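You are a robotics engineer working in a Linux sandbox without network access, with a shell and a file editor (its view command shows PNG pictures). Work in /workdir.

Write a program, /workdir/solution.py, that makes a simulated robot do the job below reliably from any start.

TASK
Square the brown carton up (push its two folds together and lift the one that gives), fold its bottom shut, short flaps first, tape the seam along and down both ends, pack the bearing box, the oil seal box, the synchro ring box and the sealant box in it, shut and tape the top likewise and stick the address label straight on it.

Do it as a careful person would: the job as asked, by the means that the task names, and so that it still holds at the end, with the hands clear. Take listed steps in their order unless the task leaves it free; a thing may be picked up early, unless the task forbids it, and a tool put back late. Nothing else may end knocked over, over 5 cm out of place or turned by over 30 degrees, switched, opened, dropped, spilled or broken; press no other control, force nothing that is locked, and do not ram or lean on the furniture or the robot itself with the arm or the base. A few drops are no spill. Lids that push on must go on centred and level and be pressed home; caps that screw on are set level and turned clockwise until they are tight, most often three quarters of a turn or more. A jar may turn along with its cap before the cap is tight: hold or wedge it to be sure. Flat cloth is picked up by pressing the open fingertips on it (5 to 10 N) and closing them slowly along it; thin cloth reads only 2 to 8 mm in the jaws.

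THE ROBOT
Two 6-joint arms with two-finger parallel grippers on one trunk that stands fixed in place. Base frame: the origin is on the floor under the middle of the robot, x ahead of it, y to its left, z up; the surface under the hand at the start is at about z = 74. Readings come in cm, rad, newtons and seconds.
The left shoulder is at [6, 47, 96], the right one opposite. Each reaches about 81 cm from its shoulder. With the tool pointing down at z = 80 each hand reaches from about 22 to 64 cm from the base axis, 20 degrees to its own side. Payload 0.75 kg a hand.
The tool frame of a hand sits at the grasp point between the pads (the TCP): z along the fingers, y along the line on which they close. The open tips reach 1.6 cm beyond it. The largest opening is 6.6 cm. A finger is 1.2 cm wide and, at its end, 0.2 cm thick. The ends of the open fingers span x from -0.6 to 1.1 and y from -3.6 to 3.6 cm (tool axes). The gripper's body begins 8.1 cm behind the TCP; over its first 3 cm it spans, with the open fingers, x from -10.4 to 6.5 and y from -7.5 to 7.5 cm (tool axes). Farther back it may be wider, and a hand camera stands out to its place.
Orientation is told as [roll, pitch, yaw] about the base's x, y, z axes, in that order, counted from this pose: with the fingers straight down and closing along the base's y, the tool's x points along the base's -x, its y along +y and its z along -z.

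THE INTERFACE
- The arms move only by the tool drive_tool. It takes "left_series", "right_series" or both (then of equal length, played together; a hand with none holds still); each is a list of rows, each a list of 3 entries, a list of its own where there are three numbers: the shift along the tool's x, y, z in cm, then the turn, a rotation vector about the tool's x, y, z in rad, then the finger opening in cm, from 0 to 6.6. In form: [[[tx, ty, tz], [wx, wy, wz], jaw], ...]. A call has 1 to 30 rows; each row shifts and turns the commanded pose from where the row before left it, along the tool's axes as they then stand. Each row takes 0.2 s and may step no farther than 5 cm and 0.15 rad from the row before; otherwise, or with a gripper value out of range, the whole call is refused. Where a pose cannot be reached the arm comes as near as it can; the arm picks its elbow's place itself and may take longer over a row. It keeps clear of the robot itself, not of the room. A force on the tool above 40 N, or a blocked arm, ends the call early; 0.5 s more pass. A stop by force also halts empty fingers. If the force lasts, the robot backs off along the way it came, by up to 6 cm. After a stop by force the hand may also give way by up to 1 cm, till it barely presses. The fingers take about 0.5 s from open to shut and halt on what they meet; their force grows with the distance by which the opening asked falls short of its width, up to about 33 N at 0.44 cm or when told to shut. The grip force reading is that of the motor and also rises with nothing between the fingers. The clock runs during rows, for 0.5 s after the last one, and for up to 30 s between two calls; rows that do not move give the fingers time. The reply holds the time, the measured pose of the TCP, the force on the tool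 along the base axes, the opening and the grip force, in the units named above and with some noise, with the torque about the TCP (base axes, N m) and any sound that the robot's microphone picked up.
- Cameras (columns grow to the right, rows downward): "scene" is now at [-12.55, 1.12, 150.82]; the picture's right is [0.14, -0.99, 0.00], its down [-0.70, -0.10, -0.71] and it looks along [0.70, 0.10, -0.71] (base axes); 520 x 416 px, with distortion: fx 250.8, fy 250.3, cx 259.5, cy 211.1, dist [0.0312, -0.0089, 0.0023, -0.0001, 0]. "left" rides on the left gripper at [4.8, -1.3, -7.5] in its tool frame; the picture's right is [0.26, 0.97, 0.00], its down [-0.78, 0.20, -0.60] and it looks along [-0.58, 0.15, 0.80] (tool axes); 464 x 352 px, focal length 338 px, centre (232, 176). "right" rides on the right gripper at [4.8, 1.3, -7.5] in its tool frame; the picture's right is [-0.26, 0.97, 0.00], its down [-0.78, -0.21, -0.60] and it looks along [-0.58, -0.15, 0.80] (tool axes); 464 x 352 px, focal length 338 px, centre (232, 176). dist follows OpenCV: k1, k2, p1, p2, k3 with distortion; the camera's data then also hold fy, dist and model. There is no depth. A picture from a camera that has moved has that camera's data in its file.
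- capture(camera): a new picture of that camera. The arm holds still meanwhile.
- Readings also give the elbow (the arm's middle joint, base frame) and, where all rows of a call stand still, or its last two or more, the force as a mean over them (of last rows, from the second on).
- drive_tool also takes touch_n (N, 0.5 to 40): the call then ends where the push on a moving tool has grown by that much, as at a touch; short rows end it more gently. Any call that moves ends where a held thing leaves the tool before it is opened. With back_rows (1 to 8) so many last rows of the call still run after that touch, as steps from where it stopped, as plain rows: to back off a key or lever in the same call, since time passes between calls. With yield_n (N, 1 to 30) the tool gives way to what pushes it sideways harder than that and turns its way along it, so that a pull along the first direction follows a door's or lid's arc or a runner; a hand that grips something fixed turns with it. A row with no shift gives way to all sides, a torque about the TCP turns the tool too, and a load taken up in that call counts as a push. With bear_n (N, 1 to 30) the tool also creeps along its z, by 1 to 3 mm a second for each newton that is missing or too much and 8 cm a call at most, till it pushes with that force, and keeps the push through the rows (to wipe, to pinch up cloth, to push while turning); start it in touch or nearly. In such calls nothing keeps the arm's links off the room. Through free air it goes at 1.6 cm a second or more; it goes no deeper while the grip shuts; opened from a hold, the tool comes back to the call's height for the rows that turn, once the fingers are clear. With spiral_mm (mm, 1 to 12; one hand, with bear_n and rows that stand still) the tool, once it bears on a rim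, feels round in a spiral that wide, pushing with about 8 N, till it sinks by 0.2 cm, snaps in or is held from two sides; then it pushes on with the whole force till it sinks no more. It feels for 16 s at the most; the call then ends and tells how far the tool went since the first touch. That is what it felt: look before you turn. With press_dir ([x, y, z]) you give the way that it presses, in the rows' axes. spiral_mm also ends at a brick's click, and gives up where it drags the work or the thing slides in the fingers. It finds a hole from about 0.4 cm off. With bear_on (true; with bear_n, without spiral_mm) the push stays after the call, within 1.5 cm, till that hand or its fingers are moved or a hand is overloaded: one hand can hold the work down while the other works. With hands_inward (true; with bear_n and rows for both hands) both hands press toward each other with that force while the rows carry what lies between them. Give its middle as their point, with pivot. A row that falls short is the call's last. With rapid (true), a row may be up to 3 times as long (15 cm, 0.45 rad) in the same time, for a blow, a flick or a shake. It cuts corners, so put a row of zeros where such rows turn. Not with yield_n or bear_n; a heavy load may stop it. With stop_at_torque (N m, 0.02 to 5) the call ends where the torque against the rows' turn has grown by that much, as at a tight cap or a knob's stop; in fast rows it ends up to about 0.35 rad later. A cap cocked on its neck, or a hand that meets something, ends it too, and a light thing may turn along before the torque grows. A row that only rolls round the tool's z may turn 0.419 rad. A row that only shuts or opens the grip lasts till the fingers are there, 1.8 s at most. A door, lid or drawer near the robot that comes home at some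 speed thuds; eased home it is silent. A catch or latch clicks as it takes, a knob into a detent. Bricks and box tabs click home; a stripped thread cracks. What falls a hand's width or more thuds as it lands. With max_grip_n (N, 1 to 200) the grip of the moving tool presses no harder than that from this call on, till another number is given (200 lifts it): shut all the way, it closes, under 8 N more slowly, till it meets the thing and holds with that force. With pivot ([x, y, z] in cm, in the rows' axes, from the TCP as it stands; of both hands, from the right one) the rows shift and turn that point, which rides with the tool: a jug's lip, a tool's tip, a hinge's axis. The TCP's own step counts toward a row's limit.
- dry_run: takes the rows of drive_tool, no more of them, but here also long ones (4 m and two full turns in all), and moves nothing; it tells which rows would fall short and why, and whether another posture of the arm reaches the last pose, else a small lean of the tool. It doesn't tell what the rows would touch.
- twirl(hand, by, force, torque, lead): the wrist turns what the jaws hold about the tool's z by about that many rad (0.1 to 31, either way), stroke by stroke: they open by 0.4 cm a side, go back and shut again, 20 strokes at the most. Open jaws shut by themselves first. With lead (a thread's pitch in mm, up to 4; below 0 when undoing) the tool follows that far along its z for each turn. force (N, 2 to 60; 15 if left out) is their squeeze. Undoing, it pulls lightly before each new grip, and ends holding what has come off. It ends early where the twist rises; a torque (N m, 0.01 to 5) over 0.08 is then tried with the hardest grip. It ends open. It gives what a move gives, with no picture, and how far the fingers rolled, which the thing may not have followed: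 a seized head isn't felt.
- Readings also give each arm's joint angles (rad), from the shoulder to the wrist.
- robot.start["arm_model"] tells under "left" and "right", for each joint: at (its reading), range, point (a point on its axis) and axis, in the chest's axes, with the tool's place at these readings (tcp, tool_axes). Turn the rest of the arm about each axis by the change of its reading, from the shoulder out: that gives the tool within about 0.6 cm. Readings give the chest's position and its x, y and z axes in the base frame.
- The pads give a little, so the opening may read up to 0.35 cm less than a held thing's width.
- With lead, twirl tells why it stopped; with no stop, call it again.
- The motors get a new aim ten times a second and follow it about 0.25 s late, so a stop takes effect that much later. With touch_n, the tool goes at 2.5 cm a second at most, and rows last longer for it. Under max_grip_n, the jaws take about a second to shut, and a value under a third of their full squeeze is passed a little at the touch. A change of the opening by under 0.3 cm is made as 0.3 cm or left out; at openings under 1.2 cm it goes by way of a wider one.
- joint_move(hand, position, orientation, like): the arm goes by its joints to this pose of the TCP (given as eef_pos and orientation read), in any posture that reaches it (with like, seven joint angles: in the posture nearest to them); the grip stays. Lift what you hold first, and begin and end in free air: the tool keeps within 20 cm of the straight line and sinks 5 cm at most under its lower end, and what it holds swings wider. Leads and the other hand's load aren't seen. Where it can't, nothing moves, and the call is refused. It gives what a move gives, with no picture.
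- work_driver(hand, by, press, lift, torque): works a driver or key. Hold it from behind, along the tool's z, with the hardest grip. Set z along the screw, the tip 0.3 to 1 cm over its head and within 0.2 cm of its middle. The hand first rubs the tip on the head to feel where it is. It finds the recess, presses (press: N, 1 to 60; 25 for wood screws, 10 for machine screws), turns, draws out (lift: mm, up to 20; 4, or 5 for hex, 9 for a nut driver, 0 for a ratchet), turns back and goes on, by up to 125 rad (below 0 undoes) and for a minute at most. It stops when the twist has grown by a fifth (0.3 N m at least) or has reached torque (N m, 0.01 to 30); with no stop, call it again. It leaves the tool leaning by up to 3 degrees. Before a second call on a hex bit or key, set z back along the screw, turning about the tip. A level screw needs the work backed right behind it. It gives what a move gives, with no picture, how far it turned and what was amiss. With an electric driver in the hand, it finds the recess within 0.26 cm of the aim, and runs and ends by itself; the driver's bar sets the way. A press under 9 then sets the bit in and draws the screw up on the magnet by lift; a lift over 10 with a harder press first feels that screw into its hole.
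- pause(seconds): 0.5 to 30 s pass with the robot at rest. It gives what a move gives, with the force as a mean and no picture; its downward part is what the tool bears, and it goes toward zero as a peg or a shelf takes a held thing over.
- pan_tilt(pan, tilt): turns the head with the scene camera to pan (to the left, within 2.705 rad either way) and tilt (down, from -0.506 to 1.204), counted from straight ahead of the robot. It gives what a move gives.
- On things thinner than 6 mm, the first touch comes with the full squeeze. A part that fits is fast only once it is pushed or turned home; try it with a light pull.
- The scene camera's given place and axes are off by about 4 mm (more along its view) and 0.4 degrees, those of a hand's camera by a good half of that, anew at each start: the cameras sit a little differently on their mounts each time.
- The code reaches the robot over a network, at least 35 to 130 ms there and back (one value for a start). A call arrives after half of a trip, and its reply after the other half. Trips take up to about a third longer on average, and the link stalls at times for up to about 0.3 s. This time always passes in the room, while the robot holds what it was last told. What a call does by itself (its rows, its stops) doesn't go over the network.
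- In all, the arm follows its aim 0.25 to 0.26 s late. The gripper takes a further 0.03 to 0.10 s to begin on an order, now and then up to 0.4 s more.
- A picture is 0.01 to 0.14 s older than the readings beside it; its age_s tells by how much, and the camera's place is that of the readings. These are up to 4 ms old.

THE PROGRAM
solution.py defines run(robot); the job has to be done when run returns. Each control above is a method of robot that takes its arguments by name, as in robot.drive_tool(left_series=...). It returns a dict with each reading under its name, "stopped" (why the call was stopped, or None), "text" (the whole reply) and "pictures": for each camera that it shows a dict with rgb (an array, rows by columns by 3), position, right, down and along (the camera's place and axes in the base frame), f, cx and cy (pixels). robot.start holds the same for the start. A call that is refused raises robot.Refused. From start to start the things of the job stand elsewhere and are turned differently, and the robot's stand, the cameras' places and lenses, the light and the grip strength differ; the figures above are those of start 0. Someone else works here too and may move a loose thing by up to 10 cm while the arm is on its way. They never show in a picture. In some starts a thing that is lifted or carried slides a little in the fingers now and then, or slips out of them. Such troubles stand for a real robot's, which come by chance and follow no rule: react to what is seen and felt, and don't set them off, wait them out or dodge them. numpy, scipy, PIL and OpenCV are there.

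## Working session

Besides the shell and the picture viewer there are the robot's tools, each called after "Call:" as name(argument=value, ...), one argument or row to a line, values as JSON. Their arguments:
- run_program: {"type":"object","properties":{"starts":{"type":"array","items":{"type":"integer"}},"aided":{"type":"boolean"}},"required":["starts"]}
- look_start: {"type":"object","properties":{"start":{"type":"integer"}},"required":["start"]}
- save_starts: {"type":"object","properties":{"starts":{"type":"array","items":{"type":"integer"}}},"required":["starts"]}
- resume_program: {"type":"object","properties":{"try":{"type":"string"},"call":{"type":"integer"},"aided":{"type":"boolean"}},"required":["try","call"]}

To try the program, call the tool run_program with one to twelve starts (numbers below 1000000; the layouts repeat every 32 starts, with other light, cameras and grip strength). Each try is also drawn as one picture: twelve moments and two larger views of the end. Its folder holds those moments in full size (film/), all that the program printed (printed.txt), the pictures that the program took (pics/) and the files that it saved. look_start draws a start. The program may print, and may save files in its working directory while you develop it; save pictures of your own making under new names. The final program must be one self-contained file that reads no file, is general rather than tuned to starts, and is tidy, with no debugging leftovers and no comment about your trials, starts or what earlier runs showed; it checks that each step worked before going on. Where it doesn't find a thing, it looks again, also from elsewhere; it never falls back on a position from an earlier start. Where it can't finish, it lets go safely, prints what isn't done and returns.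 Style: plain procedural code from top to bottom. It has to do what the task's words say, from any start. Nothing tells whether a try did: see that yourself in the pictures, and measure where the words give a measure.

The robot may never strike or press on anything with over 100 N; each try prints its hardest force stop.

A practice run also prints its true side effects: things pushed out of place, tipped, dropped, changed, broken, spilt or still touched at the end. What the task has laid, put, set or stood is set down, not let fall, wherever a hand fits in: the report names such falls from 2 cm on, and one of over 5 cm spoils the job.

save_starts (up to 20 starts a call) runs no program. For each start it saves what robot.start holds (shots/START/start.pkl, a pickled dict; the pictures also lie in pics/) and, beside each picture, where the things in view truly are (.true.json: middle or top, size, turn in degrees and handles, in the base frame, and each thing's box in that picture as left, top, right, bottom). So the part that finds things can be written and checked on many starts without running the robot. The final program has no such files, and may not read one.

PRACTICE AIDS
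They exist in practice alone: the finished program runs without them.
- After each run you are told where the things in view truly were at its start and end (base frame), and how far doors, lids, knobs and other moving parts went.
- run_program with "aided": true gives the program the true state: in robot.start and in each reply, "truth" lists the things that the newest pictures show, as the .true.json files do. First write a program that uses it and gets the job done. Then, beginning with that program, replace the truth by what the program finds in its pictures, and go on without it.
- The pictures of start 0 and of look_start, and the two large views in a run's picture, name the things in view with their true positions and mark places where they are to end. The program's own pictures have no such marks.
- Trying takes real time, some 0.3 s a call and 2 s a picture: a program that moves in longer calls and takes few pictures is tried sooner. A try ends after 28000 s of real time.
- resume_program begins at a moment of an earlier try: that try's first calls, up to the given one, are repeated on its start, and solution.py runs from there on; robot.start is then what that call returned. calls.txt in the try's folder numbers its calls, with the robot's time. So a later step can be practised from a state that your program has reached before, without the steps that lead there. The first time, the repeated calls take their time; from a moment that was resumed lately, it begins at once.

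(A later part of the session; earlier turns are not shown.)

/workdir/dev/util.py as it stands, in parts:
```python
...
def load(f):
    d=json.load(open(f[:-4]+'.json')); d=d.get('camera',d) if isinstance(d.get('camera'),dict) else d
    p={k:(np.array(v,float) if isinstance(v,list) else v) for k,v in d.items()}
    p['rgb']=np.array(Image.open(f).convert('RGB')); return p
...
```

Call:
run_program(
  starts=[15,0,3,20,1,2],
  aided=true,
)

```text
start 15: the program ran to its end; ended at 320 s after 268 calls; force stops 8, the hardest at 40 N; side effects: sp board was pushed out of place; picture: runs/083_start15/film.png
truly, at the start (base frame, cm): brown carton middle [42.5, -2.5, 74.2], turned -90.0 degrees; bearing box middle [33.5, 17.7, 76.0], turned -86.0 degrees; brown carton inside top [38.0, -2.5, 81.8], turned -90.0 degrees; oil seal box middle [33.8, 27.3, 75.9], turned -95.0 degrees; synchro ring box middle [47.5, 17.7, 76.4], turned -93.0 degrees; sealant box middle [47.0, 27.3, 76.3], turned 2.0 degrees; address label middle [63.4, 18.0, 81.5], turned -90.0 degrees; order board middle [42.0, 22.5, 74.4], turned -90.0 degrees; brown carton left bottom flap middle [34.0, 1.0, 74.8], turned to 0.0 degrees (shut 90.0, open 0.0); brown carton front bottom flap middle [33.6, -2.5, 74.2], turned to 0.0 degrees (shut 90.0, open 0.0); brown carton back bottom flap middle [33.6, -17.5, 75.1], turned to 0.0 degrees (shut 90.0, open 0.0); brown carton left wall middle [42.5, 1.0, 74.8], turned to 2.0 degrees (shut 90.0, open 0.0); brown carton back wall middle [42.5, -17.5, 75.1], turned to 178.0 degrees (shut 90.0, open 0.0); brown carton left top flap middle [51.0, 1.0, 74.8], turned to 0.0 degrees (shut 90.0, open 0.0); label feeder middle [66.0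, 18.0, 77.7], turned -90.0 degrees; brown carton front top flap middle [51.4, -2.5, 74.2], turned to 0.0 degrees (shut 90.0, open 0.0)
truly, at the end (base frame, cm): brown carton middle [45.9, 6.8, 74.2], turned -91.0 degrees; bearing box middle [33.5, 23.1, 76.0], turned -87.0 degrees; brown carton inside top [41.4, 6.8, 81.8], turned -91.0 degrees; oil seal box middle [33.9, 32.7, 75.9], turned -96.0 degrees; synchro ring box middle [49.4, 21.0, 76.4], turned -85.0 degrees; sealant box middle [47.1, 32.4, 76.3], turned 1.0 degrees; address label middle [63.4, 18.0, 81.5], turned -90.0 degrees; brown carton right wall middle [45.5, -11.8, 74.4], turned to 2.0 degrees (shut 90.0, open 0.0); brown carton left wall middle [45.9, 10.3, 74.8], turned to 2.0 degrees (shut 90.0, open 0.0); brown carton back wall middle [45.6, -8.2, 75.1], turned to 178.0 degrees (shut 90.0, open 0.0); brown carton right top flap middle [54.0, -11.9, 74.4], turned to -0.1 degrees (shut 90.0, open 0.0); brown carton left top flap middle [54.4, 10.1, 74.8], turned to 0.1 degrees (shut 90.0, open 0.0); brown carton back bottom flap middle [36.7, -8.1, 75.1], turned to 0.3 degrees (shut 90.0, open 0.0); brown carton left bottom flap middle [37.4, 10.4, 74.8], turned to 0.1 degrees (shut 90.0, open 0.0); brown carton back top flap middle [54.4, -8.4, 75.1], turned to 0.3 degrees (shut 90.0, open 0.0); order board middle [42.0, 27.9, 74.4], turned -91.0 degrees
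truly, parts that move: brown carton left bottom flap turns from 90 (shut) to 0 (open) degrees: 0 at the start, 0 to 0.1 on the way, 0.1 at the end; brown carton front bottom flap turns from 90 (shut) to 0 (open) degrees: 0 at the start, -0.1 to 0 on the way, 0 at the end; brown carton back bottom flap turns from 90 (shut) to 0 (open) degrees: 0 at the start, 0 to 0.3 on the way, 0.3 at the end; brown carton left wall turns from 90 (shut) to 0 (open) degrees: 2 at the start, 2 to 8.7 on the way, 2 at the end; brown carton back wall turns from 90 (shut) to 0 (open) degrees: 178 at the start, 171.3 to 178 on the way, 178 at the end; brown carton left top flap turns from 90 (shut) to 0 (open) degrees: 0 at the start, 0 to 0.1 on the way, 0.1 at the end; brown carton front top flap turns from 90 (shut) to 0 (open) degrees: 0 at the start, 0 to 0 on the way, 0 at the end; brown carton back top flap turns from 90 (shut) to 0 (open) degrees: 0 at the start, 0 to 0.3 on the way, 0.3 at the end
Stopped, as the carton does not open. Not done: squaring the carton up, standing it bottom up, shutting and taping its bottom, turning it over, opening its top, packing the bearing box, packing the oi

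start 0: the program ran to its end; ended at 102 s after 73 calls; force stops 1, the hardest at 40 N; side effects: none; picture: runs/083_start0/film.png
truly, at the start (base frame, cm): bearing box middle [50.3, 20.5, 76.0], turned 23.0 degrees; brown carton inside top [40.3, -7.1, 81.8], turned -66.0 degrees; oil seal box middle [41.1, 17.6, 75.9], turned 14.0 degrees; synchro ring box middle [45.7, 33.7, 76.4], turned 16.0 degrees; sealant box middle [36.8, 30.1, 76.3], turned 111.0 degrees; address label middle [64.8, 17.3, 81.5], turned -101.0 degrees; order board middle [43.0, 26.9, 74.4], turned 19.0 degrees; brown carton left bottom flap middle [35.2, -5.6, 74.8], turned to 0.0 degrees (shut 90.0, open 0.0); brown carton front bottom flap middle [36.3, -8.9, 74.2], turned to 0.0 degrees (shut 90.0, open 0.0); brown carton left wall middle [42.9, -2.0, 74.8], turned to 2.0 degrees (shut 90.0, open 0.0); brown carton back bottom flap middle [42.5, -22.6, 75.1], turned to 0.0 degrees (shut 90.0, open 0.0); label feeder middle [67.3, 16.8, 77.7], turned -101.0 degrees; brown carton left top flap middle [50.6, 1.5, 74.8], turned to 0.0 degrees (shut 90.0, open 0.0); brown carton front top flap middle [52.5, -1.6, 74.2], turned to 0.0 degrees (shut 90.0, open 0.0); brown carton back wall middle [50.6, -18.9, 75.1], turned to 178.0 degrees (shut 90.0, open 0.0); brown carton back top flap middle [58.6, -15.2, 75.1], turned to 0.0 degrees (shut 90.0, open 0.0)
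truly, at the end (base frame, cm): bearing box middle [50.3, 20.5, 76.0], turned 23.0 degrees; brown carton inside top [40.4, -11.3, 81.8], turned -67.0 degrees; oil seal box middle [41.1, 17.6, 75.9], turned 14.0 degrees; synchro ring box middle [45.7, 33.7, 76.4], turned 16.0 degrees; sealant box middle [36.8, 30.1, 76.3], turned 111.0 degrees; address label middle [64.8, 17.3, 81.5], turned -101.0 degrees; red tape gun middle [50.2, -44.9, 76.9], turned -4.0 degrees; brown carton back bottom flap middle [42.2, -26.8, 75.1], turned to 0.3 degrees (shut 90.0, open 0.0); order board middle [43.0, 26.9, 74.4], turned 19.0 degrees
truly, parts that move: brown carton left bottom flap turns from 90 (shut) to 0 (open) degrees: 0 at the start, 0 to 0.1 on the way, 0.1 at the end; brown carton front bottom flap turns from 90 (shut) to 0 (open) degrees: 0 at the start, -0.1 to 0 on the way, 0 at the end; brown carton left wall turns from 90 (shut) to 0 (open) degrees: 2 at the start, 2 to 2 on the way, 2 at the end; brown carton back bottom flap turns from 90 (shut) to 0 (open) degrees: 0 at the start, 0 to 0.3 on the way, 0.3 at the end; brown carton left top flap turns from 90 (shut) to 0 (open) degrees: 0 at the start, 0 to 0.2 on the way, 0.2 at the end; brown carton front top flap turns from 90 (shut) to 0 (open) degrees: 0 at the start, -0.1 to 0 on the way, 0 at the end; brown carton back wall turns from 90 (shut) to 0 (open) degrees: 178 at the start, 177.9 to 178 on the way, 178 at the end; brown carton back top flap turns from 90 (shut) to 0 (open) degrees: 0 at the start, 0 to 0.4 on the way, 0.4 at the end
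Stopped, as the carton is nowhere to be seen. Not done: squaring the carton up, standing it bottom up, shutting and taping its bottom, turning it over, opening its top, packing the bearing box, packin

start 3: the program ran to its end; ended at 109 s after 82 calls; force stops 1, the hardest at 40 N; side effects: none; picture: runs/083_start3/film.png
truly, at the start (base frame, cm): brown carton middle [37.2, -10.2, 74.2], turned -68.0 degrees; bearing box middle [52.1, 23.1, 76.0], turned 70.0 degrees; brown carton inside top [33.1, -11.9, 81.8], turned -68.0 degrees; oil seal box middle [48.0, 14.4, 75.9], turned 61.0 degrees; synchro ring box middle [39.3, 28.7, 76.4], turned 63.0 degrees; sealant box middle [35.9, 19.7, 76.3], turned 158.0 degrees; address label middle [64.0, 16.6, 81.5], turned -85.0 degrees; order board middle [42.4, 22.1, 74.4], turned 66.0 degrees; brown carton left bottom flap middle [28.0, -10.2, 74.8], turned to 0.0 degrees (shut 90.0, open 0.0); brown carton left wall middle [35.8, -7.0, 74.8], turned to 2.0 degrees (shut 90.0, open 0.0); brown carton front bottom flap middle [29.0, -13.6, 74.2], turned to 0.0 degrees (shut 90.0, open 0.0); brown carton left top flap middle [43.7, -3.7, 74.8], turned to 0.0 degrees (shut 90.0, open 0.0); brown carton front top flap middle [45.4, -6.8, 74.2], turned to 0.0 degrees (shut 90.0, open 0.0); brown carton back bottom flap middle [34.7, -27.5, 75.1], turned to 0.0 degrees (shut 90.0, open 0.0); brown carton back wall middle [42.9, -24.1, 75.1], turned to 178.0 degrees (shut 90.0, open 0.0); brown carton back top flap middle [51.1, -20.7, 75.1], turned to 0.0 degrees (shut 90.0, open 0.0)
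truly, at the end (base frame, cm): brown carton middle [36.7, -47.9, 79.3], turned -104.0 degrees; bearing box middle [52.1, 23.1, 76.0], turned 70.0 degrees; oil seal box middle [48.0, 14.4, 75.9], turned 61.0 degrees; synchro ring box middle [39.3, 28.7, 76.4], turned 63.0 degrees; sealant box middle [35.9, 19.7, 76.3], turned 158.0 degrees; address label middle [64.0, 16.6, 81.5], turned -85.0 degrees; brown carton back wall middle [35.0, -50.4, 94.4], turned to 100.2 degrees (shut 90.0, open 0.0); brown carton back bottom flap middle [26.4, -48.3, 93.7], turned to 0.0 degrees (shut 90.0, open 0.0); brown carton back top flap middle [43.6, -52.5, 95.0], turned to 0.0 degrees (shut 90.0, open 0.0); brown carton right wall middle [33.2, -60.0, 86.7], turned to 79.8 degrees (shut 90.0, open 0.0); brown carton right bottom flap middle [25.0, -58.0, 86.1], turned to -0.0 degrees (shut 90.0, open 0.0); brown carton left wall middle [38.5, -38.3, 87.0], turned to 79.8 degrees (shut 90.0, open 0.0); brown carton left bottom flap middle [30.3, -36.3, 86.3], turned to 0.2 degrees (shut 90.0, open 0.0); brown carton right top flap middle [41.4, -62.0, 87.3], turned to -0.0 degrees (shut 90.0, open 0.0); brown carton left top flap middle [46.7, -40.3, 87.6], turned to 0.0 degrees (shut 90.0, open 0.0); brown carton front bottom flap middle [28.1, -45.8, 78.8], turned to 1.8 degrees (shut 90.0, open 0.0)
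truly, parts that move: brown carton left bottom flap turns from 90 (shut) to 0 (open) degrees: 0 at the start, 0 to 0.2 on the way, 0.2 at the end; brown carton left wall turns from 90 (shut) to 0 (open) degrees: 2 at the start, 2 to 135.1 on the way, 79.8 at the end; brown carton front bottom flap turns from 90 (shut) to 0 (open) degrees: 0 at the start, 0 to 1.8 on the way, 1.8 at the end; brown carton left top flap turns from 90 (shut) to 0 (open) degrees: 0 at the start, 0 to 0 on the way, 0 at the end; brown carton front top flap turns from 90 (shut) to 0 (open) degrees: 0 at the start, 0 to 0.1 on the way, 0.1 at the end; brown carton back bottom flap turns from 90 (shut) to 0 (open) degrees: 0 at the start, 0 to 0 on the way, 0 at the end; brown carton back wall turns from 90 (shut) to 0 (open) degrees: 178 at the start, 45 to 178 on the way, 100.2 at the end; brown carton back top flap turns from 90 (shut) to 0 (open) degrees: 0 at the start, 0 to 0 on the way, 0 at the end
Stopped, as the carton is nowhere to be seen. Not done: squaring the carton up, standing it bottom up, shutting and taping its bottom, turning it over, opening its top, packing the bearing box, packin

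start 20: the program ran to its end; ended at 324 s after 277 calls; force stops 3, the hardest at 47 N; side effects: sp board was pushed out of place; picture: runs/083_start20/film.png
truly, at the start (base frame, cm): brown carton middle [41.9, -12.1, 74.2], turned -113.0 degrees; bearing box middle [32.0, 12.1, 76.0], turned -87.0 degrees; brown carton inside top [37.8, -10.3, 81.8], turned -113.0 degrees; oil seal box middle [32.6, 21.6, 75.9], turned -96.0 degrees; synchro ring box middle [46.0, 11.8, 76.4], turned -94.0 degrees; sealant box middle [45.8, 21.4, 76.3], turned 1.0 degrees; address label middle [61.2, 11.9, 81.5], turned -83.0 degrees; order board middle [40.7, 16.7, 74.4], turned -91.0 degrees; brown carton front bottom flap middle [33.7, -8.6, 74.2], turned to 0.0 degrees (shut 90.0, open 0.0); brown carton left bottom flap middle [35.5, -5.5, 74.8], turned to 0.0 degrees (shut 90.0, open 0.0); brown carton left wall middle [43.3, -8.8, 74.8], turned to 2.0 degrees (shut 90.0, open 0.0); brown carton back bottom flap middle [28.0, -22.5, 75.1], turned to 0.0 degrees (shut 90.0, open 0.0); brown carton back wall middle [36.2, -25.9, 75.1], turned to 178.0 degrees (shut 90.0, open 0.0); brown carton left top flap middle [51.1, -12.1, 74.8], turned to 0.0 degrees (shut 90.0, open 0.0); brown carton front top flap middle [50.1, -15.5, 74.2], turned to 0.0 degrees (shut 90.0, open 0.0); brown carton back top flap middle [44.4, -29.3, 75.1], turned to 0.0 degrees (shut 90.0, open 0.0)
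truly, at the end (base frame, cm): bearing box middle [33.1, 18.9, 76.0], turned -94.0 degrees; brown carton inside top [42.0, 0.1, 81.8], turned -109.0 degrees; oil seal box middle [34.7, 28.2, 75.9], turned -103.0 degrees; synchro ring box middle [46.7, 16.8, 76.4], turned -102.0 degrees; sealant box middle [47.7, 26.2, 76.3], turned -8.0 degrees; address label middle [61.2, 11.9, 81.5], turned -83.0 degrees; brown carton left wall middle [47.4, 1.9, 74.8], turned to 2.0 degrees (shut 90.0, open 0.0); brown carton back wall middle [41.3, -15.6, 75.1], turned to 178.0 degrees (shut 90.0, open 0.0); brown carton left bottom flap middle [39.4, 4.7, 74.8], turned to 0.2 degrees (shut 90.0, open 0.0); brown carton left top flap middle [55.4, -0.9, 74.8], turned to 0.4 degrees (shut 90.0, open 0.0); label feeder middle [63.7, 12.3, 77.7], turned -83.0 degrees; brown carton back bottom flap middle [32.9, -12.6, 75.1], turned to 0.3 degrees (shut 90.0, open 0.0); brown carton back top flap middle [49.7, -18.5, 75.1], turned to 0.3 degrees (shut 90.0, open 0.0); brown carton front bottom flap middle [37.8, 1.5, 74.2], turned to 0.1 degrees (shut 90.0, open 0.0); order board middle [42.1, 22.5, 74.4], turned -99.0 degrees; red tape gun middle [44.1, -46.5, 76.9], turned -6.0 degrees
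truly, parts that move: brown carton front bottom flap turns from 90 (shut) to 0 (open) degrees: 0 at the start, 0 to 0.4 on the way, 0.1 at the end; brown carton left bottom flap turns from 90 (shut) to 0 (open) degrees: 0 at the start, 0 to 0.2 on the way, 0.2 at the end; brown carton left wall turns from 90 (shut) to 0 (open) degrees: 2 at the start, 2 to 12.4 on the way, 2 at the end; brown carton back bottom flap turns from 90 (shut) to 0 (open) degrees: 0 at the start, 0 to 0.3 on the way, 0.3 at the end; brown carton back wall turns from 90 (shut) to 0 (open) degrees: 178 at the start, 167.6 to 178 on the way, 178 at the end; brown carton left top flap turns from 90 (shut) to 0 (open) degrees: 0 at the start, 0 to 0.7 on the way, 0.4 at the end; brown carton front top flap turns from 90 (shut) to 0 (open) degrees: 0 at the start, 0 to 0.3 on the way, -0 at the end; brown carton back top flap turns from 90 (shut) to 0 (open) degrees: 0 at the start, 0 to 0.3 on the way, 0.3 at the end
Stopped, as the carton does not open. Not done: squaring the carton up, standing it bottom up, shutting and taping its bottom, turning it over, opening its top, packing the bearing box, packing the oi

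start 1: the program ran to its end; ended at 346 s after 290 calls; force stops 3, the hardest at 47 N; side effects: none; picture: runs/083_start1/film.png
truly, at the start (base frame, cm): bearing box middle [42.1, 18.5, 76.0], turned -5.0 degrees; brown carton inside top [37.8, -8.2, 81.8], turned -75.0 degrees; oil seal box middle [32.6, 20.3, 75.9], turned -14.0 degrees; synchro ring box middle [44.2, 32.3, 76.4], turned -12.0 degrees; sealant box middle [34.7, 33.3, 76.3], turned 83.0 degrees; address label middle [58.0, 22.0, 81.5], turned -86.0 degrees; brown carton left bottom flap middle [33.0, -5.9, 74.8], turned to 0.0 degrees (shut 90.0, open 0.0); brown carton front bottom flap middle [33.6, -9.3, 74.2], turned to 0.0 degrees (shut 90.0, open 0.0); brown carton left wall middle [41.2, -3.6, 74.8], turned to 2.0 degrees (shut 90.0, open 0.0); brown carton left top flap middle [49.4, -1.4, 74.8], turned to 0.0 degrees (shut 90.0, open 0.0); brown carton front top flap middle [50.7, -4.7, 74.2], turned to 0.0 degrees (shut 90.0, open 0.0); order board middle [38.7, 27.6, 74.4], turned -9.0 degrees; brown carton back bottom flap middle [37.5, -23.8, 75.1], turned to 0.0 degrees (shut 90.0, open 0.0); brown carton back wall middle [46.1, -21.5, 75.1], turned to 178.0 degrees (shut 90.0, open 0.0); label feeder middle [60.6, 22.1, 77.7], turned -86.0 degrees; brown carton back top flap middle [54.7, -19.1, 75.1], turned to 0.0 degrees (shut 90.0, open 0.0)
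truly, at the end (base frame, cm): bearing box middle [42.1, 18.5, 76.0], turned -5.0 degrees; brown carton inside top [41.4, -4.9, 81.8], turned -83.0 degrees; oil seal box middle [32.6, 20.3, 75.9], turned -14.0 degrees; synchro ring box middle [44.2, 32.3, 76.4], turned -12.0 degrees; sealant box middle [34.7, 33.3, 76.3], turned 83.0 degrees; address label middle [58.0, 22.0, 81.5], turned -86.0 degrees; brown carton left wall middle [45.4, -0.8, 74.8], turned to 2.0 degrees (shut 90.0, open 0.0); brown carton back wall middle [47.7, -19.2, 75.1], turned to 178.0 degrees (shut 90.0, open 0.0); brown carton left bottom flap middle [37.0, -1.9, 74.8], turned to 0.2 degrees (shut 90.0, open 0.0); brown carton left top flap middle [53.9, 0.2, 74.8], turned to 0.2 degrees (shut 90.0, open 0.0); brown carton back bottom flap middle [38.8, -20.3, 75.1], turned to 0.4 degrees (shut 90.0, open 0.0); brown carton back top flap middle [56.5, -18.2, 75.1], turned to 0.4 degrees (shut 90.0, open 0.0); brown carton front bottom flap middle [37.0, -5.4, 74.2], turned to 0.0 degrees (shut 90.0, open 0.0); red tape gun middle [45.3, -45.2, 76.9], turned -5.0 degrees; order board middle [38.7, 27.6, 74.4], turned -9.0 degrees; label feeder middle [60.6, 22.1, 77.7], turned -86.0 degrees
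truly, parts that move: brown carton left bottom flap turns from 90 (shut) to 0 (open) degrees: 0 at the start, 0 to 0.2 on the way, 0.2 at the end; brown carton front bottom flap turns from 90 (shut) to 0 (open) degrees: 0 at the start, 0 to 0 on the way, 0 at the end; brown carton left wall turns from 90 (shut) to 0 (open) degrees: 2 at the start, 2 to 2.4 on the way, 2 at the end; brown carton left top flap turns from 90 (shut) to 0 (open) degrees: 0 at the start, 0 to 0.2 on the way, 0.2 at the end; brown carton front top flap turns from 90 (shut) to 0 (open) degrees: 0 at the start, 0 to 0 on the way, 0 at the end; brown carton back bottom flap turns from 90 (shut) to 0 (open) degrees: 0 at the start, 0 to 0.5 on the way, 0.4 at the end; brown carton back wall turns from 90 (shut) to 0 (open) degrees: 178 at the start, 177.6 to 178 on the way, 178 at the end; brown carton back top flap turns from 90 (shut) to 0 (open) degrees: 0 at the start, 0 to 0.5 on the way, 0.4 at the end
Stopped, as the carton does not open. Not done: squaring the carton up, standing it bottom up, shutting and taping its bottom, turning it over, opening its top, packing the bearing box, packing the oi

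start 2: the program ran to its end; ended at 294 s after 250 calls; force stops 0; side effects: none; picture: runs/083_start2/film.png
truly, at the start (base frame, cm): brown carton middle [46.1, -10.4, 74.2], turned -92.0 degrees; bearing box middle [40.0, 29.5, 76.0], turned 173.0 degrees; brown carton inside top [41.6, -10.2, 81.8], turned -92.0 degrees; oil seal box middle [49.3, 27.3, 75.9], turned 164.0 degrees; synchro ring box middle [37.2, 15.7, 76.4], turned 166.0 degrees; sealant box middle [46.7, 14.4, 76.3], turned -99.0 degrees; address label middle [66.8, 13.3, 81.5], turned -111.0 degrees; brown carton left bottom flap middle [37.7, -6.6, 74.8], turned to 0.0 degrees (shut 90.0, open 0.0); brown carton front bottom flap middle [37.2, -10.0, 74.2], turned to 0.0 degrees (shut 90.0, open 0.0); order board middle [43.0, 20.2, 74.4], turned 169.0 degrees; brown carton left wall middle [46.2, -6.9, 74.8], turned to 2.0 degrees (shut 90.0, open 0.0); brown carton back bottom flap middle [36.6, -25.0, 75.1], turned to 0.0 degrees (shut 90.0, open 0.0); brown carton back wall middle [45.5, -25.4, 75.1], turned to 178.0 degrees (shut 90.0, open 0.0); brown carton left top flap middle [54.7, -7.2, 74.8], turned to 0.0 degrees (shut 90.0, open 0.0); brown carton front top flap middle [54.9, -10.7, 74.2], turned to 0.0 degrees (shut 90.0, open 0.0); brown carton back top flap middle [54.4, -25.7, 75.1], turned to 0.0 degrees (shut 90.0, open 0.0)
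truly, at the end (base frame, cm): bearing box middle [39.0, 31.7, 76.0], turned 174.0 degrees; brown carton inside top [45.5, -2.7, 81.8], turned -98.0 degrees; oil seal box middle [48.4, 29.7, 75.9], turned 165.0 degrees; synchro ring box middle [36.6, 17.9, 76.4], turned 167.0 degrees; sealant box middle [46.0, 16.7, 76.3], turned -98.0 degrees; address label middle [66.8, 13.3, 81.5], turned -111.0 degrees; brown carton left wall middle [50.4, 0.2, 74.8], turned to 2.0 degrees (shut 90.0, open 0.0); brown carton left bottom flap middle [41.9, 1.3, 74.8], turned to 0.1 degrees (shut 90.0, open 0.0); brown carton back wall middle [47.8, -18.2, 75.1], turned to 178.0 degrees (shut 90.0, open 0.0); brown carton left top flap middle [58.8, -1.0, 74.8], turned to 0.1 degrees (shut 90.0, open 0.0); brown carton back bottom flap middle [39.0, -16.9, 75.1], turned to 0.4 degrees (shut 90.0, open 0.0); brown carton front bottom flap middle [41.1, -2.1, 74.2], turned to 0.0 degrees (shut 90.0, open 0.0); brown carton back top flap middle [56.6, -19.4, 75.1], turned to 0.4 degrees (shut 90.0, open 0.0); order board middle [42.1, 22.5, 74.4], turned 170.0 degrees; label feeder middle [69.2, 12.3, 77.7], turned -111.0 degrees; red tape gun middle [51.7, -47.9, 76.9], turned 4.0 degrees
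truly, parts that move: brown carton left bottom flap turns from 90 (shut) to 0 (open) degrees: 0 at the start, 0 to 0.1 on the way, 0.1 at the end; brown carton front bottom flap turns from 90 (shut) to 0 (open) degrees: 0 at the start, 0 to 0 on the way, 0 at the end; brown carton left wall turns from 90 (shut) to 0 (open) degrees: 2 at the start, 2 to 2.1 on the way, 2 at the end; brown carton back bottom flap turns from 90 (shut) to 0 (open) degrees: 0 at the start, 0 to 0.4 on the way, 0.4 at the end; brown carton back wall turns from 90 (shut) to 0 (open) degrees: 178 at the start, 177.9 to 178 on the way, 178 at the end; brown carton left top flap turns from 90 (shut) to 0 (open) degrees: 0 at the start, 0 to 0.1 on the way, 0.1 at the end; brown carton front top flap turns from 90 (shut) to 0 (open) degrees: 0 at the start, 0 to 0 on the way, 0 at the end; brown carton back top flap turns from 90 (shut) to 0 (open) degrees: 0 at the start, 0 to 0.4 on the way, 0.4 at the end
Stopped, as the carton does not open. Not done: squaring the carton up, standing it bottom up, shutting and taping its bottom, turning it over, opening its top, packing the bearing box, packing the oi
```

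```bash
cd /workdir; for s in 15 0 3; do echo == $s; head -42 runs/083_start$s/out.txt | cut -c1-190; done
```

```text
== 15
MARK 0 finding the things call 0 t 0 cpu 1
#5 SAW [ 42.9 -10. ] yaw -91 share 0.48 | no truth
gun [ 45.12 -40.02  76.9 ] label [63.55 18.1  81.5 ] board [42.23 22.57 74.  ] -90.0
MARK 1 squaring the carton up call 8 t 5 cpu 4
#9 SAW [ 42.9 -10. ] yaw -91 share 0.48 walls 2 | no truth
#14 SAW [ 42.8 -10. ] yaw -91 share 0.47 | c [ 42.5 -10.   74.6] yaw -90 up 0/0 th 2 
table 73.72633225035459 73.96266110074568
#29 contact h 0.85 bias -0.40 miss 0.00 c [42.6 -8.1 74.7] yaw -89 up -0/-0 th 2  l [43.2 10.3 73.9] r [ 43.2 -24.2  75.6]
#30 push 3.6 c [43.2 -8.3 74.7] yaw -90 up 0/-0 th 2  l [43.9 10.2 73.8] r [ 43.7 -24.3  75.8]
#31 push 4.2 c [43.2 -8.3 75.4] yaw -91 up 2/-0 th 2  l [44.2 10.1 73.8] r [ 43.5 -24.3  77. ]
#32 push 5.2 c [43.5 -8.3 75.8] yaw -90 up 2/-0 th 7  l [44.3 10.1 73.8] r [ 44.  -24.2  77.9]
#33 SAW [44.9 -8.5] yaw -90 share 0.39 walls 2 | c [43.5 -8.3 75.8] yaw -90 up 1/-0 th 9 
#38 contact h 0.85 bias -0.40 miss -0.58 c [43.2 -8.3 74.7] yaw -92 up -0/-0 th 2  l [44.1 10.1 73.9] r [ 42.6 -24.4  75. ]
#42 contact h 0.85 bias 0.06 miss 0.72 c [43.2 -8.3 74.6] yaw -91 up 0/0 th 2  l [44.1 10.1 73.9] r [ 42.9 -23.8  76.3]
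#46 contact h 1.00 bias -0.51 miss 0.01 c [43.2 -8.3 74.7] yaw -91 up -0/-0 th 2  l [44.  10.1 73.9] r [ 42.9 -24.4  75.7]
#47 push 3.6 c [43.5 -8.3 74.7] yaw -90 up 0/-0 th 2  l [44.1 10.2 73.9] r [ 43.5 -24.3  75.9]
#48 push 4.2 c [43.4 -8.3 75.4] yaw -91 up 2/-0 th 2  l [44.2 10.2 73.8] r [ 43.2 -24.2  77.1]
#49 push 5.2 c [43.6 -8.2 75.8] yaw -90 up 3/-0 th 2  l [44.3 10.1 73.9] r [ 43.7 -24.1  78. ]
#50 SAW [44.6 -8.7] yaw -89 share 0.40 walls 2 | c [43.6 -8.2 75.8] yaw -90 up 3/-0 th 2 
#55 contact h 1.00 bias -0.52 miss -0.83 c [43.4 -8.3 74.7] yaw -91 up -0/-0 th 2  l [44.  10.2 73.9] r [ 42.6 -24.3  74.9]
#59 contact h 1.00 bias 0.14 miss 0.84 c [43.4 -8.3 74.6] yaw -91 up 0/0 th 2  l [43.9 10.2 73.9] r [ 42.8 -24.1  76.5]
#63 contact h 0.70 bias -0.53 miss -0.68 c [43.4 -8.3 74.6] yaw -91 up 0/0 th 2  l [43.9 10.2 73.9] r [ 43.1 -25.3  74.7]
#67 contact h 0.70 bias 0.02 miss 0.83 c [43.4 -8.3 74.6] yaw -91 up 0/0 th 2  l [43.9 10.2 73.9] r [ 42.8 -23.8  76.2]
#71 contact h 0.70 bias -0.65 miss -0.67 c [43.4 -8.3 74.6] yaw -91 up 0/0 th 2  l [43.8 10.2 73.9] r [ 43.1 -25.4  74.7]
Once more, as the carton does not open
#74 SAW [43.8 -8.2] yaw -92 share 0.47 walls 2 | c [43.4 -8.1 74.6] yaw -92 up 0/0 th 2 
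#77 SAW [43.8 -8.2] yaw -92 share 0.47 | c [43.4 -8.1 74.6] yaw -92 up 0/0 th 2 
table 74.61633225035459 73.96266110074568
#91 contact h 0.85 bias -0.40 miss 0.10 c [43.5 -6.1 74.6] yaw -91 up 0/0 th 2  l [44.5 11.8 74.7] r [ 43.7 -22.2  75.7]
#92 push 3.6 c [43.8 -5.9 74.8] yaw -90 up 0/0 th 2  l [44.7 11.2 74.6] r [ 44.2 -21.9  75.9]
#93 push 4.2 c [43.6 -5.9 75.4] yaw -91 up 3/-0 th 2  l [44.7 11.1 74.6] r [ 44.  -21.8  77.1]
#94 push 5.2 c [43.9 -5.7 75.9] yaw -90 up 4/0 th 2  l [44.9 11.  74.6] r [ 44.5 -21.6  78. ]
#95 SAW [44.8 -5.6] yaw -88 share 0.41 walls 2 | c [43.9 -5.7 75.9] yaw -90 up 4/0 th 2 
#100 contact h 0.85 bias -0.48 miss -0.65 c [43.6 -5.7 74.6] yaw -91 up 0/-0 th 2  l [44.6 11.1 74.6] r [ 43.  -22.1  74.9]
#104 contact h 0.85 bias 0.04 miss 0.87 c [43.6 -5.7 74.6] yaw -91 up 0/-0 th 2  l [44.5 11.2 74.6] r [ 43.3 -22.1  76.4]
#108 contact h 1.00 bias -0.66 miss -0.49 c [43.6 -5.7 74.6] yaw -91 up 0/-0 th 2  l [44.5 11.2 74.6] r [ 43.3 -22.2  75.2]
#112 contact h 1.00 bias -0.26 miss 0.48 c [43.6 -5.7 74.6] yaw -91 up 0/-0 th 2  l [44.5 11.3 74.6] r [ 43.5 -22.1  76.2]
#116 contact h 1.00 bias -0.65 miss -0.01 c [43.6 -5.7 74.6] yaw -90 up 0/-0 th 2  l [44.5 11.3 74.6] r [ 43.3 -22.1  75.7]
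#117 push 3.6 c [43.6 -5.8 74.6] yaw -91 up 0/-0 th 2  l [44.6 11.1 74.6] r [ 43.4 -21.   76.1]
#118 push 4.2 c [43.6 -5.9 74.6] yaw -91 up 0/-0 th 2  l [44.7 11.  74.6] r [ 43.  -20.7  77.3]
#119 push 5.2 c [43.6 -6.  74.6] yaw -91 up 0/-0 th 2  l [44.7 10.8 74.6] r [ 43.1 -19.7  78.3]
#120 SAW [43.9 -6.3] yaw -92 share 0.39 walls 2 | c [43.6 -6.  74.6] yaw -91 up 0/-0 th 2 
== 0
MARK 0 finding the things call 0 t 0 cpu 1
#5 SAW [ 47.8 -12.2] yaw -66 share 0.45 | no truth
gun [ 50.23 -44.83  76.9 ] label [64.79 17.3  81.5 ] board [43.14 26.94 74.  ] 19.0
MARK 1 squaring the carton up call 8 t 5 cpu 3
#9 SAW [ 47.8 -12.2] yaw -66 share 0.44 walls 2 | no truth
#14 SAW [ 47.6 -12.2] yaw -65 share 0.42 | c [ 47.5 -12.1  74.6] yaw -66 up 0/0 th 2 
table 74.45633225035458 74.00266110074567
#28 contact h 0.85 bias -0.40 miss -0.80 c [ 47.  -11.2  74.6] yaw -66 up 0/0 th 2  l [39.6  6.2 74.6] r [ 53.7 -25.6  74.8]
#32 contact h 0.85 bias 0.24 miss 0.25 c [ 46.9 -10.8  74.6] yaw -65 up 0/0 th 2  l [39.9  6.  74.6] r [ 53.8 -25.2  75.8]
#36 contact h 0.85 bias 0.04 miss -0.76 c [ 46.9 -10.9  74.7] yaw -66 up -0/0 th 2  l [40.1  5.9 74.6] r [ 53.3 -25.6  74.8]
#40 contact h 1.00 bias 0.50 miss -0.32 c [ 47.  -11.   74.6] yaw -66 up 0/0 th 2  l [40.1  5.9 74.7] r [ 53.6 -25.6  75.4]
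#44 contact h 1.00 bias 0.50 miss 0.06 c [ 47.  -11.   74.6] yaw -66 up 0/0 th 2  l [40.1  5.8 74.6] r [ 53.7 -25.6  75.8]
#45 push 3.6 c [ 47.2 -11.3  74.9] yaw -66 up 1/-0 th 2  l [40.4  5.5 74.6] r [ 53.9 -25.7  76.2]
#46 push 4.2 c [ 47.1 -11.3  75.9] yaw -67 up 4/-0 th 2  l [40.5  5.5 74.6] r [ 53.7 -25.7  78.4]
#47 push 5.2 c [ 47.2 -11.4  76.5] yaw -67 up 6/-0 th 2  l [40.6  5.3 74.6] r [ 53.8 -25.7  79.5]
#48 SAW [ 46.1 -11.6] yaw -66 share 0.33 walls 18 | c [ 47.2 -11.4  76.5] yaw -67 up 6/-0 th 2 
shove 12.0
#49 raise 25 c [ 46.7 -11.2  77.2] yaw -68 up 8/0 th 2  l [40.4  5.5 74.6] r [ 53.  -25.5  80.8]
#50 raise 40 c [ 46.3 -11.   78.6] yaw -68 up 13/0 th 2  l [40.3  5.6 74.6] r [ 52.2 -25.1  83.8]
#51 STOP drive_tool stopped in row 4 (left hand): the force on the tool passed its limit at 40 N (the readings are from after the 
#51 raise 50 c [ 46.5 -12.8  75.2] yaw -68 up -1/2 th 2  l [40.2  4.5 74.7] r [ 52.7 -25.7  85.2]
#52 raise 55 c [ 47.6 -15.9  74.6] yaw -68 up 0/0 th 2  l [42.8 -3.8 76.2] r [ 52.8 -27.3  85.8]
#53 raise 62 c [ 47.7 -16.   74.6] yaw -68 up 0/0 th 2  l [44.  -6.8 76.2] r [ 54.  -29.6  87.3]
#54 raise 76 c [ 47.5 -16.6  74.6] yaw -67 up 0/-0 th 2  l [44.  -6.6 75.8] r [ 52.9 -26.7  88.6]
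#55 raise 90 c [ 47.5 -16.6  74.6] yaw -67 up 0/-0 th 2  l [43.6 -6.1 75.9] r [ 51.6 -23.5  89.6]
#56 raise 100 c [ 47.5 -16.5  74.6] yaw -67 up 0/0 th 2  l [43.2 -5.6 75.9] r [ 50.4 -21.1  89.4]
#57 SAW [ 49.3 -19.5] yaw -67 share 0.32 walls 128 | c [ 47.5 -16.5  74.6] yaw -67 up 0/0 th 2 
#58 pressed c [ 47.5 -16.5  74.6] yaw -67 up 0/0 th 2  l [43.2 -5.6 75.9] r [ 50.4 -21.6  85.7]
#60 over c [ 47.5 -16.5  74.6] yaw -67 up 0/0 th 2  l [ 34.   16.1 101.3] r [ 49.6 -20.3  84.1]
#62 free c [ 47.5 -16.5  74.7] yaw -67 up 0/0 th 2 
#63 SAW [ 45.  -16.7] yaw -71 share 0.24 walls 20 | c [ 47.5 -16.5  74.7] yaw -67 up 0/0 th 2 
#67 SAW [ 45.1 -16.5] yaw -72 share 0.25 walls 20 | no truth
#69 SAW [ 44.9 -16.5] yaw -72 share 0.24 walls 20 | no truth
#71 SAW [ 43.9 -17.1] yaw -69 share 0.22 walls 23 | no truth
Stopped, as the carton is nowhere to be seen. Not done: squaring the carton up, standing it bottom up, shutting and taping its bottom, turning it over, opening its top, packing the bearing b
== 3
MARK 0 finding the things call 0 t 0 cpu 1
#5 SAW [ 40.4 -17.2] yaw -68 share 0.44 | c [ 40.1 -17.2  74.7] yaw -68 up -0/0 th 2 
gun [ 43.48 -49.24  76.9 ] label [63.96 16.59 81.5 ] board [42.51 22.17 74.  ] 66.0
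MARK 1 squaring the carton up call 8 t 5 cpu 4
#9 SAW [ 40.4 -17.2] yaw -68 share 0.43 walls 2 | c [ 40.1 -17.2  74.7] yaw -68 up -0/0 th 2 
#14 SAW [ 40.  -17.2] yaw -67 share 0.40 | c [ 40.  -17.2  74.6] yaw -68 up 0/0 th 2 
table 74.11633225035459 73.94266110074567
#29 contact h 0.85 bias -0.40 miss -0.68 c [ 39.7 -16.1  74.7] yaw -67 up -0/-0 th 2  l [32.7  1.6 74.2] r [ 46.  -30.7  74.8]
#33 contact h 0.85 bias 0.14 miss 0.23 c [ 39.8 -16.3  74.7] yaw -67 up -0/-0 th 2  l [32.8  1.4 74.2] r [ 46.2 -30.9  75.8]
#37 contact h 0.85 bias -0.04 miss -0.42 c [ 39.7 -16.3  74.7] yaw -67 up -0/-0 th 2  l [32.8  1.4 74.2] r [ 46.  -31.   75.1]
#41 contact h 1.00 bias 0.30 miss 0.28 c [ 39.7 -16.4  74.7] yaw -68 up -0/-0 th 2  l [32.8  1.4 74.2] r [ 46.1 -30.   76. ]
#45 contact h 1.00 bias 0.07 miss -0.22 c [ 39.7 -16.4  74.7] yaw -68 up -0/-0 th 2  l [32.8  1.4 74.2] r [ 46.3 -31.   75.5]
#49 contact h 1.00 bias 0.25 miss -0.18 c [ 39.7 -16.4  74.7] yaw -68 up -0/0 th 2  l [32.8  1.4 74.2] r [ 46.2 -31.   75.5]
#53 contact h 0.70 bias 0.39 miss 0.12 c [ 39.7 -16.4  74.7] yaw -68 up -0/-0 th 2  l [32.8  1.4 74.2] r [ 46.2 -31.   75.5]
#54 push 3.6 c [ 39.7 -16.7  74.7] yaw -68 up -0/-0 th 2  l [32.9  1.1 74.2] r [ 46.1 -31.2  75.5]
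#55 push 4.2 c [ 39.8 -16.8  75.8] yaw -68 up 1/0 th 9  l [33.1  0.9 74.3] r [ 46.2 -31.3  77.8]
#56 push 5.2 c [ 39.7 -16.8  76.4] yaw -68 up -0/0 th 15  l [33.2  0.8 74.3] r [ 46.2 -31.1  78.9]
#57 SAW [ 39.6 -17. ] yaw -70 share 0.35 walls 20 | c [ 39.7 -16.8  76.4] yaw -68 up -0/-0 th 15 
shove 11.0
#58 raise 25 c [ 39.4 -16.7  77.2] yaw -69 up 0/0 th 22  l [33.2  0.8 74.3] r [ 45.6 -30.8  80.6]
#59 raise 40 c [ 38.9 -16.3  79. ] yaw -71 up -0/-0 th 38  l [33.4  0.5 74.3] r [ 44.2 -29.7  84.1]
#60 STOP drive_tool stopped in row 3 (left hand): the force on the tool passed its limit at 40 N (the readings are from after the 
#60 raise 50 c [ 39.5 -16.6  79.2] yaw -72 up 2/0 th 35  l [33.8  0.2 74.3] r [ 44.5 -30.2  84.7]
#61 raise 55 c [ 41.9 -22.3  80.8] yaw -73 up -2/0 th 55  l [37.  -6.8 75.1] r [ 46.1 -34.7  86.8]
#62 raise 62 c [ 42.7 -25.2  81.6] yaw -72 up -4/0 th 65  l [ 37.9 -10.8  75.4] r [ 46.9 -36.6  88.1]
#63 raise 76 c [ 41.6 -23.3  82.1] yaw -69 up -2/0 th 79  l [ 36.7 -11.7  75.3] r [ 45.7 -32.8  89.6]
#64 raise 90 c [ 40.8 -20.9  81.8] yaw -70 up -0/0 th 96  l [ 36.7 -11.2  76.6] r [ 44.  -28.1  90. ]
#65 raise 100 c [ 40.2 -19.8  81.6] yaw -70 up 0/0 th 106  l [ 36.8 -10.5  76.6] r [ 42.9 -25.8  89.6]
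#66 SAW [ 40.3 -20. ] yaw -71 share 0.44 walls 106 | c [ 40.2 -19.8  81.6] yaw -70 up 0/0 th 106 
#67 pressed c [ 39.4 -19.1  80.8] yaw -71 up 0/0 th 120  l [ 36.8 -10.4  76.6] r [ 41.4 -23.4  87.9]
#69 over c [ 39.3 -16.8  79.6] yaw -70 up 0/-0 th 135  l [ 29.3  12.2 101.9] r [ 41.  -19.6  85.1]
#71 free c [ 42.6 -29.7  86. ] yaw -69 up 36/-1 th 99 
#72 SAW [ 43.9 -29.5] yaw -67 share 0.14 walls 86 | c [ 42.6 -29.8  86.1] yaw -69 up 36/-0 th 99 
#76 SAW [ 34.2 -15.5] yaw -91 share 0.18 walls 20 | c [ 35.9 -49.1  86.9] yaw -104 up -0/4 th 80 fB2
#78 SAW [ 34.3 -15.5] yaw -92 share 0.17 walls 20 | c [ 35.9 -49.2  86.8] yaw -104 up -1/4 th 80 fB2
#80 SAW [ 34.  -14.8] yaw -92 share 0.17 walls 22 | c [ 35.9 -49.2  86.8] yaw -104 up -1/4 th 80 fB2
Stopped, as the carton is nowhere to be seen. Not done: squaring the carton up, standing it bottom up, shutting and taping its bottom, turning it over, opening its top, packing the bearing b
```

```bash
cd /workdir; for s in 1 2 20; do echo == $s; grep -E "table|push 5.2|contact" runs/083_start$s/out.txt | awk '/contact/{c=$4" "$8} /table/{print} /push/{print c, $0}' | cut -c1-140 | head -14; done; python3 - <<'E'
import pickle,numpy as np
for s,ns in((3,range(53,58)),(15,range(29,33)),(2,range(28,40))):
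    D=pickle.load(open('/workdir/runs/083_start%d/log.pkl'%s,'rb'))
    for n,name,aim,args,o in D['calls']:
        if n in ns and 'left_eef_pos' in o: print(s,n,'FL',o['left_contact_force'],'FR',o['right_contact_force'],'errL',(aim['left'][0]-o['left_eef_pos']).round(1),'errR',(aim['right'][0]-o['right_eef_pos']).round(1))
E
```

```text
== 1
table 74.39633225035459 74.53266110074567
0.85 0.03 #47 push 5.2 c [ 44.3 -14.9  74.6] yaw -79 up 0/0 th 2  l [40.2  3.6 74.5] r [ 46.9 -25.3  79. ]
0.70 -0.08 #76 push 5.2 c [ 44.3 -14.8  74.6] yaw -79 up 0/0 th 2  l [40.2  3.6 74.5] r [ 47.  -25.3  79.3]
table 74.41633225035459 74.41266110074568
1.00 0.10 #120 push 5.2 c [ 44.5 -14.8  74.6] yaw -81 up 0/0 th 2  l [41.7  3.9 74.5] r [ 46.6 -25.9  80. ]
0.70 -0.14 #133 push 5.2 c [ 44.7 -14.8  74.6] yaw -81 up 0/0 th 2  l [41.6  3.8 74.5] r [ 46.4 -25.8  79.4]
table 74.42633225035459 73.84266110074567
0.85 0.14 #166 push 5.2 c [ 45.5 -13.8  76.4] yaw -82 up 5/-0 th 2  l [42.9  4.7 74.5] r [ 47.6 -29.5  79. ]
0.85 -0.13 #175 push 5.2 c [ 45.4 -13.7  75.9] yaw -83 up 4/0 th 2  l [42.9  4.8 74.5] r [ 47.5 -29.5  77.8]
1.00 -0.08 #184 push 5.2 c [ 45.4 -13.7  75.9] yaw -83 up 4/-0 th 2  l [42.9  4.9 74.5] r [ 47.1 -29.5  77.9]
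1.00 -0.10 #193 push 5.2 c [ 45.7 -13.5  75.9] yaw -83 up 4/-0 th 2  l [42.9  5.  74.5] r [ 47.2 -29.3  78. ]
1.00 0.04 #202 push 5.2 c [ 45.7 -14.3  74.6] yaw -83 up 0/0 th 2  l [42.9  4.3 74.6] r [ 45.9 -26.1  78.3]
0.70 -0.08 #211 push 5.2 c [ 45.8 -13.6  75.9] yaw -83 up 4/0 th 2  l [42.6  4.9 74.5] r [ 47.1 -29.4  77.7]
0.70 0.12 #220 push 5.2 c [ 45.9 -13.5  75.9] yaw -83 up 4/-0 th 2  l [42.6  5.  74.5] r [ 47.2 -29.3  77.9]
== 2
table 74.36633225035459 73.94266110074567
0.85 -0.06 #31 push 5.2 c [ 46.8 -15.8  76. ] yaw -94 up 4/-0 th 2  l [48.7  2.1 74.5] r [ 46.2 -31.7  78.2]
1.00 0.14 #56 push 5.2 c [ 46.5 -16.9  74.6] yaw -94 up 0/0 th 2  l [47.8  1.1 74.5] r [ 45.3 -29.4  79.2]
table 74.35633225035458 73.95266110074567
0.85 -0.03 #94 push 5.2 c [ 47.6 -14.1  75.9] yaw -94 up 4/0 th 2  l [49.1  3.9 74.5] r [ 46.9 -29.9  77.9]
table 74.30633225035459 73.95266110074567
0.85 -0.03 #157 push 5.2 c [ 48.2 -12.3  75.9] yaw -95 up 4/0 th 2  l [50.8  5.6 74.5] r [ 47.5 -28.2  77.9]
table 74.26633225035458 73.99266110074568
1.00 0.03 #230 push 5.2 c [ 49.3 -10.6  75.8] yaw -97 up 4/-0 th 2  l [51.4  7.4 74.4] r [ 47.3 -26.3  78. ]
== 20
table 74.04946301614451 74.11266110074567
0.85 -0.03 #36 push 5.2 c [ 40.9 -15.5  74.6] yaw -113 up 0/0 th 2  l [46.9 -2.4 75.4] r [ 35.2 -29.1  79.1]
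1.00 0.00 #53 push 5.2 c [ 40.9 -15.3  74.6] yaw -113 up 0/0 th 2  l [46.8 -2.5 75.4] r [ 34.7 -29.4  79.1]
table 73.96633225035458 74.16266110074568
0.85 0.04 #100 push 5.2 c [ 42.3 -12.1  76. ] yaw -111 up -0/0 th 12  l [50.4  4.3 74.1] r [ 36.9 -27.   78.3]
1.00 0.01 #121 push 5.2 c [ 40.8 -14.7  74.6] yaw -112 up 0/0 th 2  l [48.5  2.2 74.1] r [ 36.6 -25.4  79. ]
table 73.97633225035459 74.13266110074568
0.85 0.12 #163 push 5.2 c [43.1 -9.8 75.9] yaw -110 up 0/-0 th 12  l [50.7  6.9 74. ] r [ 37.8 -24.8  78.2]
1.00 -0.03 #180 push 5.2 c [ 42.6 -10.4  74.6] yaw -111 up 0/0 th 2  l [50.3  6.4 74.1] r [ 37.5 -23.   79. ]
0.70 0.01 #201 push 5.2 c [43.  -9.9 75.9] yaw -111 up 4/-0 th 2  l [50.6  6.9 74.1] r [ 37.4 -24.8  78. ]
table 73.94633225035459 74.13266110074568
0.85 0.02 #231 push 5.2 c [44.  -8.2 75.7] yaw -109 up 0/-0 th 10  l [50.9  8.9 74.1] r [ 39.2 -23.4  77.7]
1.00 -0.11 #248 push 5.2 c [44.  -8.2 75.7] yaw -109 up 3/-0 th 3  l [51.   8.9 74.1] r [ 38.5 -23.2  77.7]
0.70 -0.07 #269 push 5.2 c [44.  -8.2 75.7] yaw -109 up 0/0 th 10  l [51.   8.9 74.1] r [ 38.8 -23.1  77.6]
3 53 FL [-1.7, 3.0, 8.5] FR [8.8, -1.5, -0.8] errL [ 0.2 -0.2  0.2] errR [-0.2  1.1  0.9]
3 54 FL [-11.8, 21.7, 18.1] FR [13.4, -6.5, -5.4] errL [ 0.5 -1.   0.2] errR [-0.5  2.4  1.4]
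3 55 FL [-13.3, 23.8, 20.2] FR [8.9, -8.8, -4.9] errL [ 0.3 -0.9  0.2] errR [-0.8  3.   1.6]
3 56 FL [-14.2, 25.6, 20.8] FR [9.0, -10.9, -4.3] errL [ 0.4 -1.1  0.2] errR [-1.1  3.7  1.5]
15 29 FL [-6.3, 9.3, 9.7] FR [-6.8, -6.1, 2.9] errL [ 0.2 -0.7  0.3] errR [0.3 0.8 0.6]
15 30 FL [-10.5, 13.8, 12.3] FR [-8.6, -11.4, 2.1] errL [-0.5 -1.6  0.3] errR [-0.1  2.1  0.9]
15 31 FL [-10.3, 14.8, 12.2] FR [-0.9, -8.5, -7.1] errL [-0.7 -1.6  0.3] errR [0.  2.7 2.1]
15 32 FL [-11.1, 16.2, 13.2] FR [-0.7, -13.4, -6.5] errL [-0.9 -1.9  0.3] errR [-0.5  3.6  2.3]
2 28 FL [-8.1, 7.2, 6.4] FR [-5.4, -3.0, 3.2] errL [ 0.3 -0.4  0.7] errR [0.6 0.5 0.7]
2 29 FL [-11.4, 14.3, 7.1] FR [-5.5, -6.3, -1.4] errL [-0.7 -1.3  0.7] errR [0.3 1.7 1. ]
2 30 FL [-10.7, 15.4, 6.8] FR [-0.1, -7.5, -6.5] errL [-0.7 -1.5  0.7] errR [0.5 2.2 1.8]
2 31 FL [-11.4, 16.7, 7.1] FR [0.0, -9.8, -5.9] errL [-1.2 -2.   0.7] errR [0.2 2.9 2. ]
2 33 FL [13.6, -9.1, 3.4] FR [8.3, 0.6, -4.3] errL [-0.8 -0.6  0.7] errR [ 0.5 -0.   1.1]
2 34 FL [11.8, -8.9, 2.9] FR [2.4, 0.1, 3.4] errL [-0.7 -0.6  0.7] errR [0.2 0.  0.2]
2 35 FL [11.9, -9.2, 2.5] FR [-0.9, 0.7, 3.1] errL [-0.7 -0.6  0.7] errR [0.2 0.  0.2]
2 36 FL [11.4, -8.1, 2.6] FR [1.8, 1.1, 3.8] errL [-0.7 -0.6  0.7] errR [ 0.2 -0.   0.2]
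2 37 FL [10.2, -7.6, 2.4] FR [-6.6, -1.5, 2.7] errL [-0.7 -0.6  0.7] errR [0.7 0.2 0.4]
2 38 FL [9.5, -6.0, 2.6] FR [7.3, 1.3, -6.1] errL [-0.7 -0.6  0.7] errR [ 0.6 -0.1  1.1]
2 39 FL [8.5, -5.8, 2.2] FR [2.1, 0.4, -5.9] errL [-0.7 -0.6  0.7] errR [1.  0.1 1.3]
```

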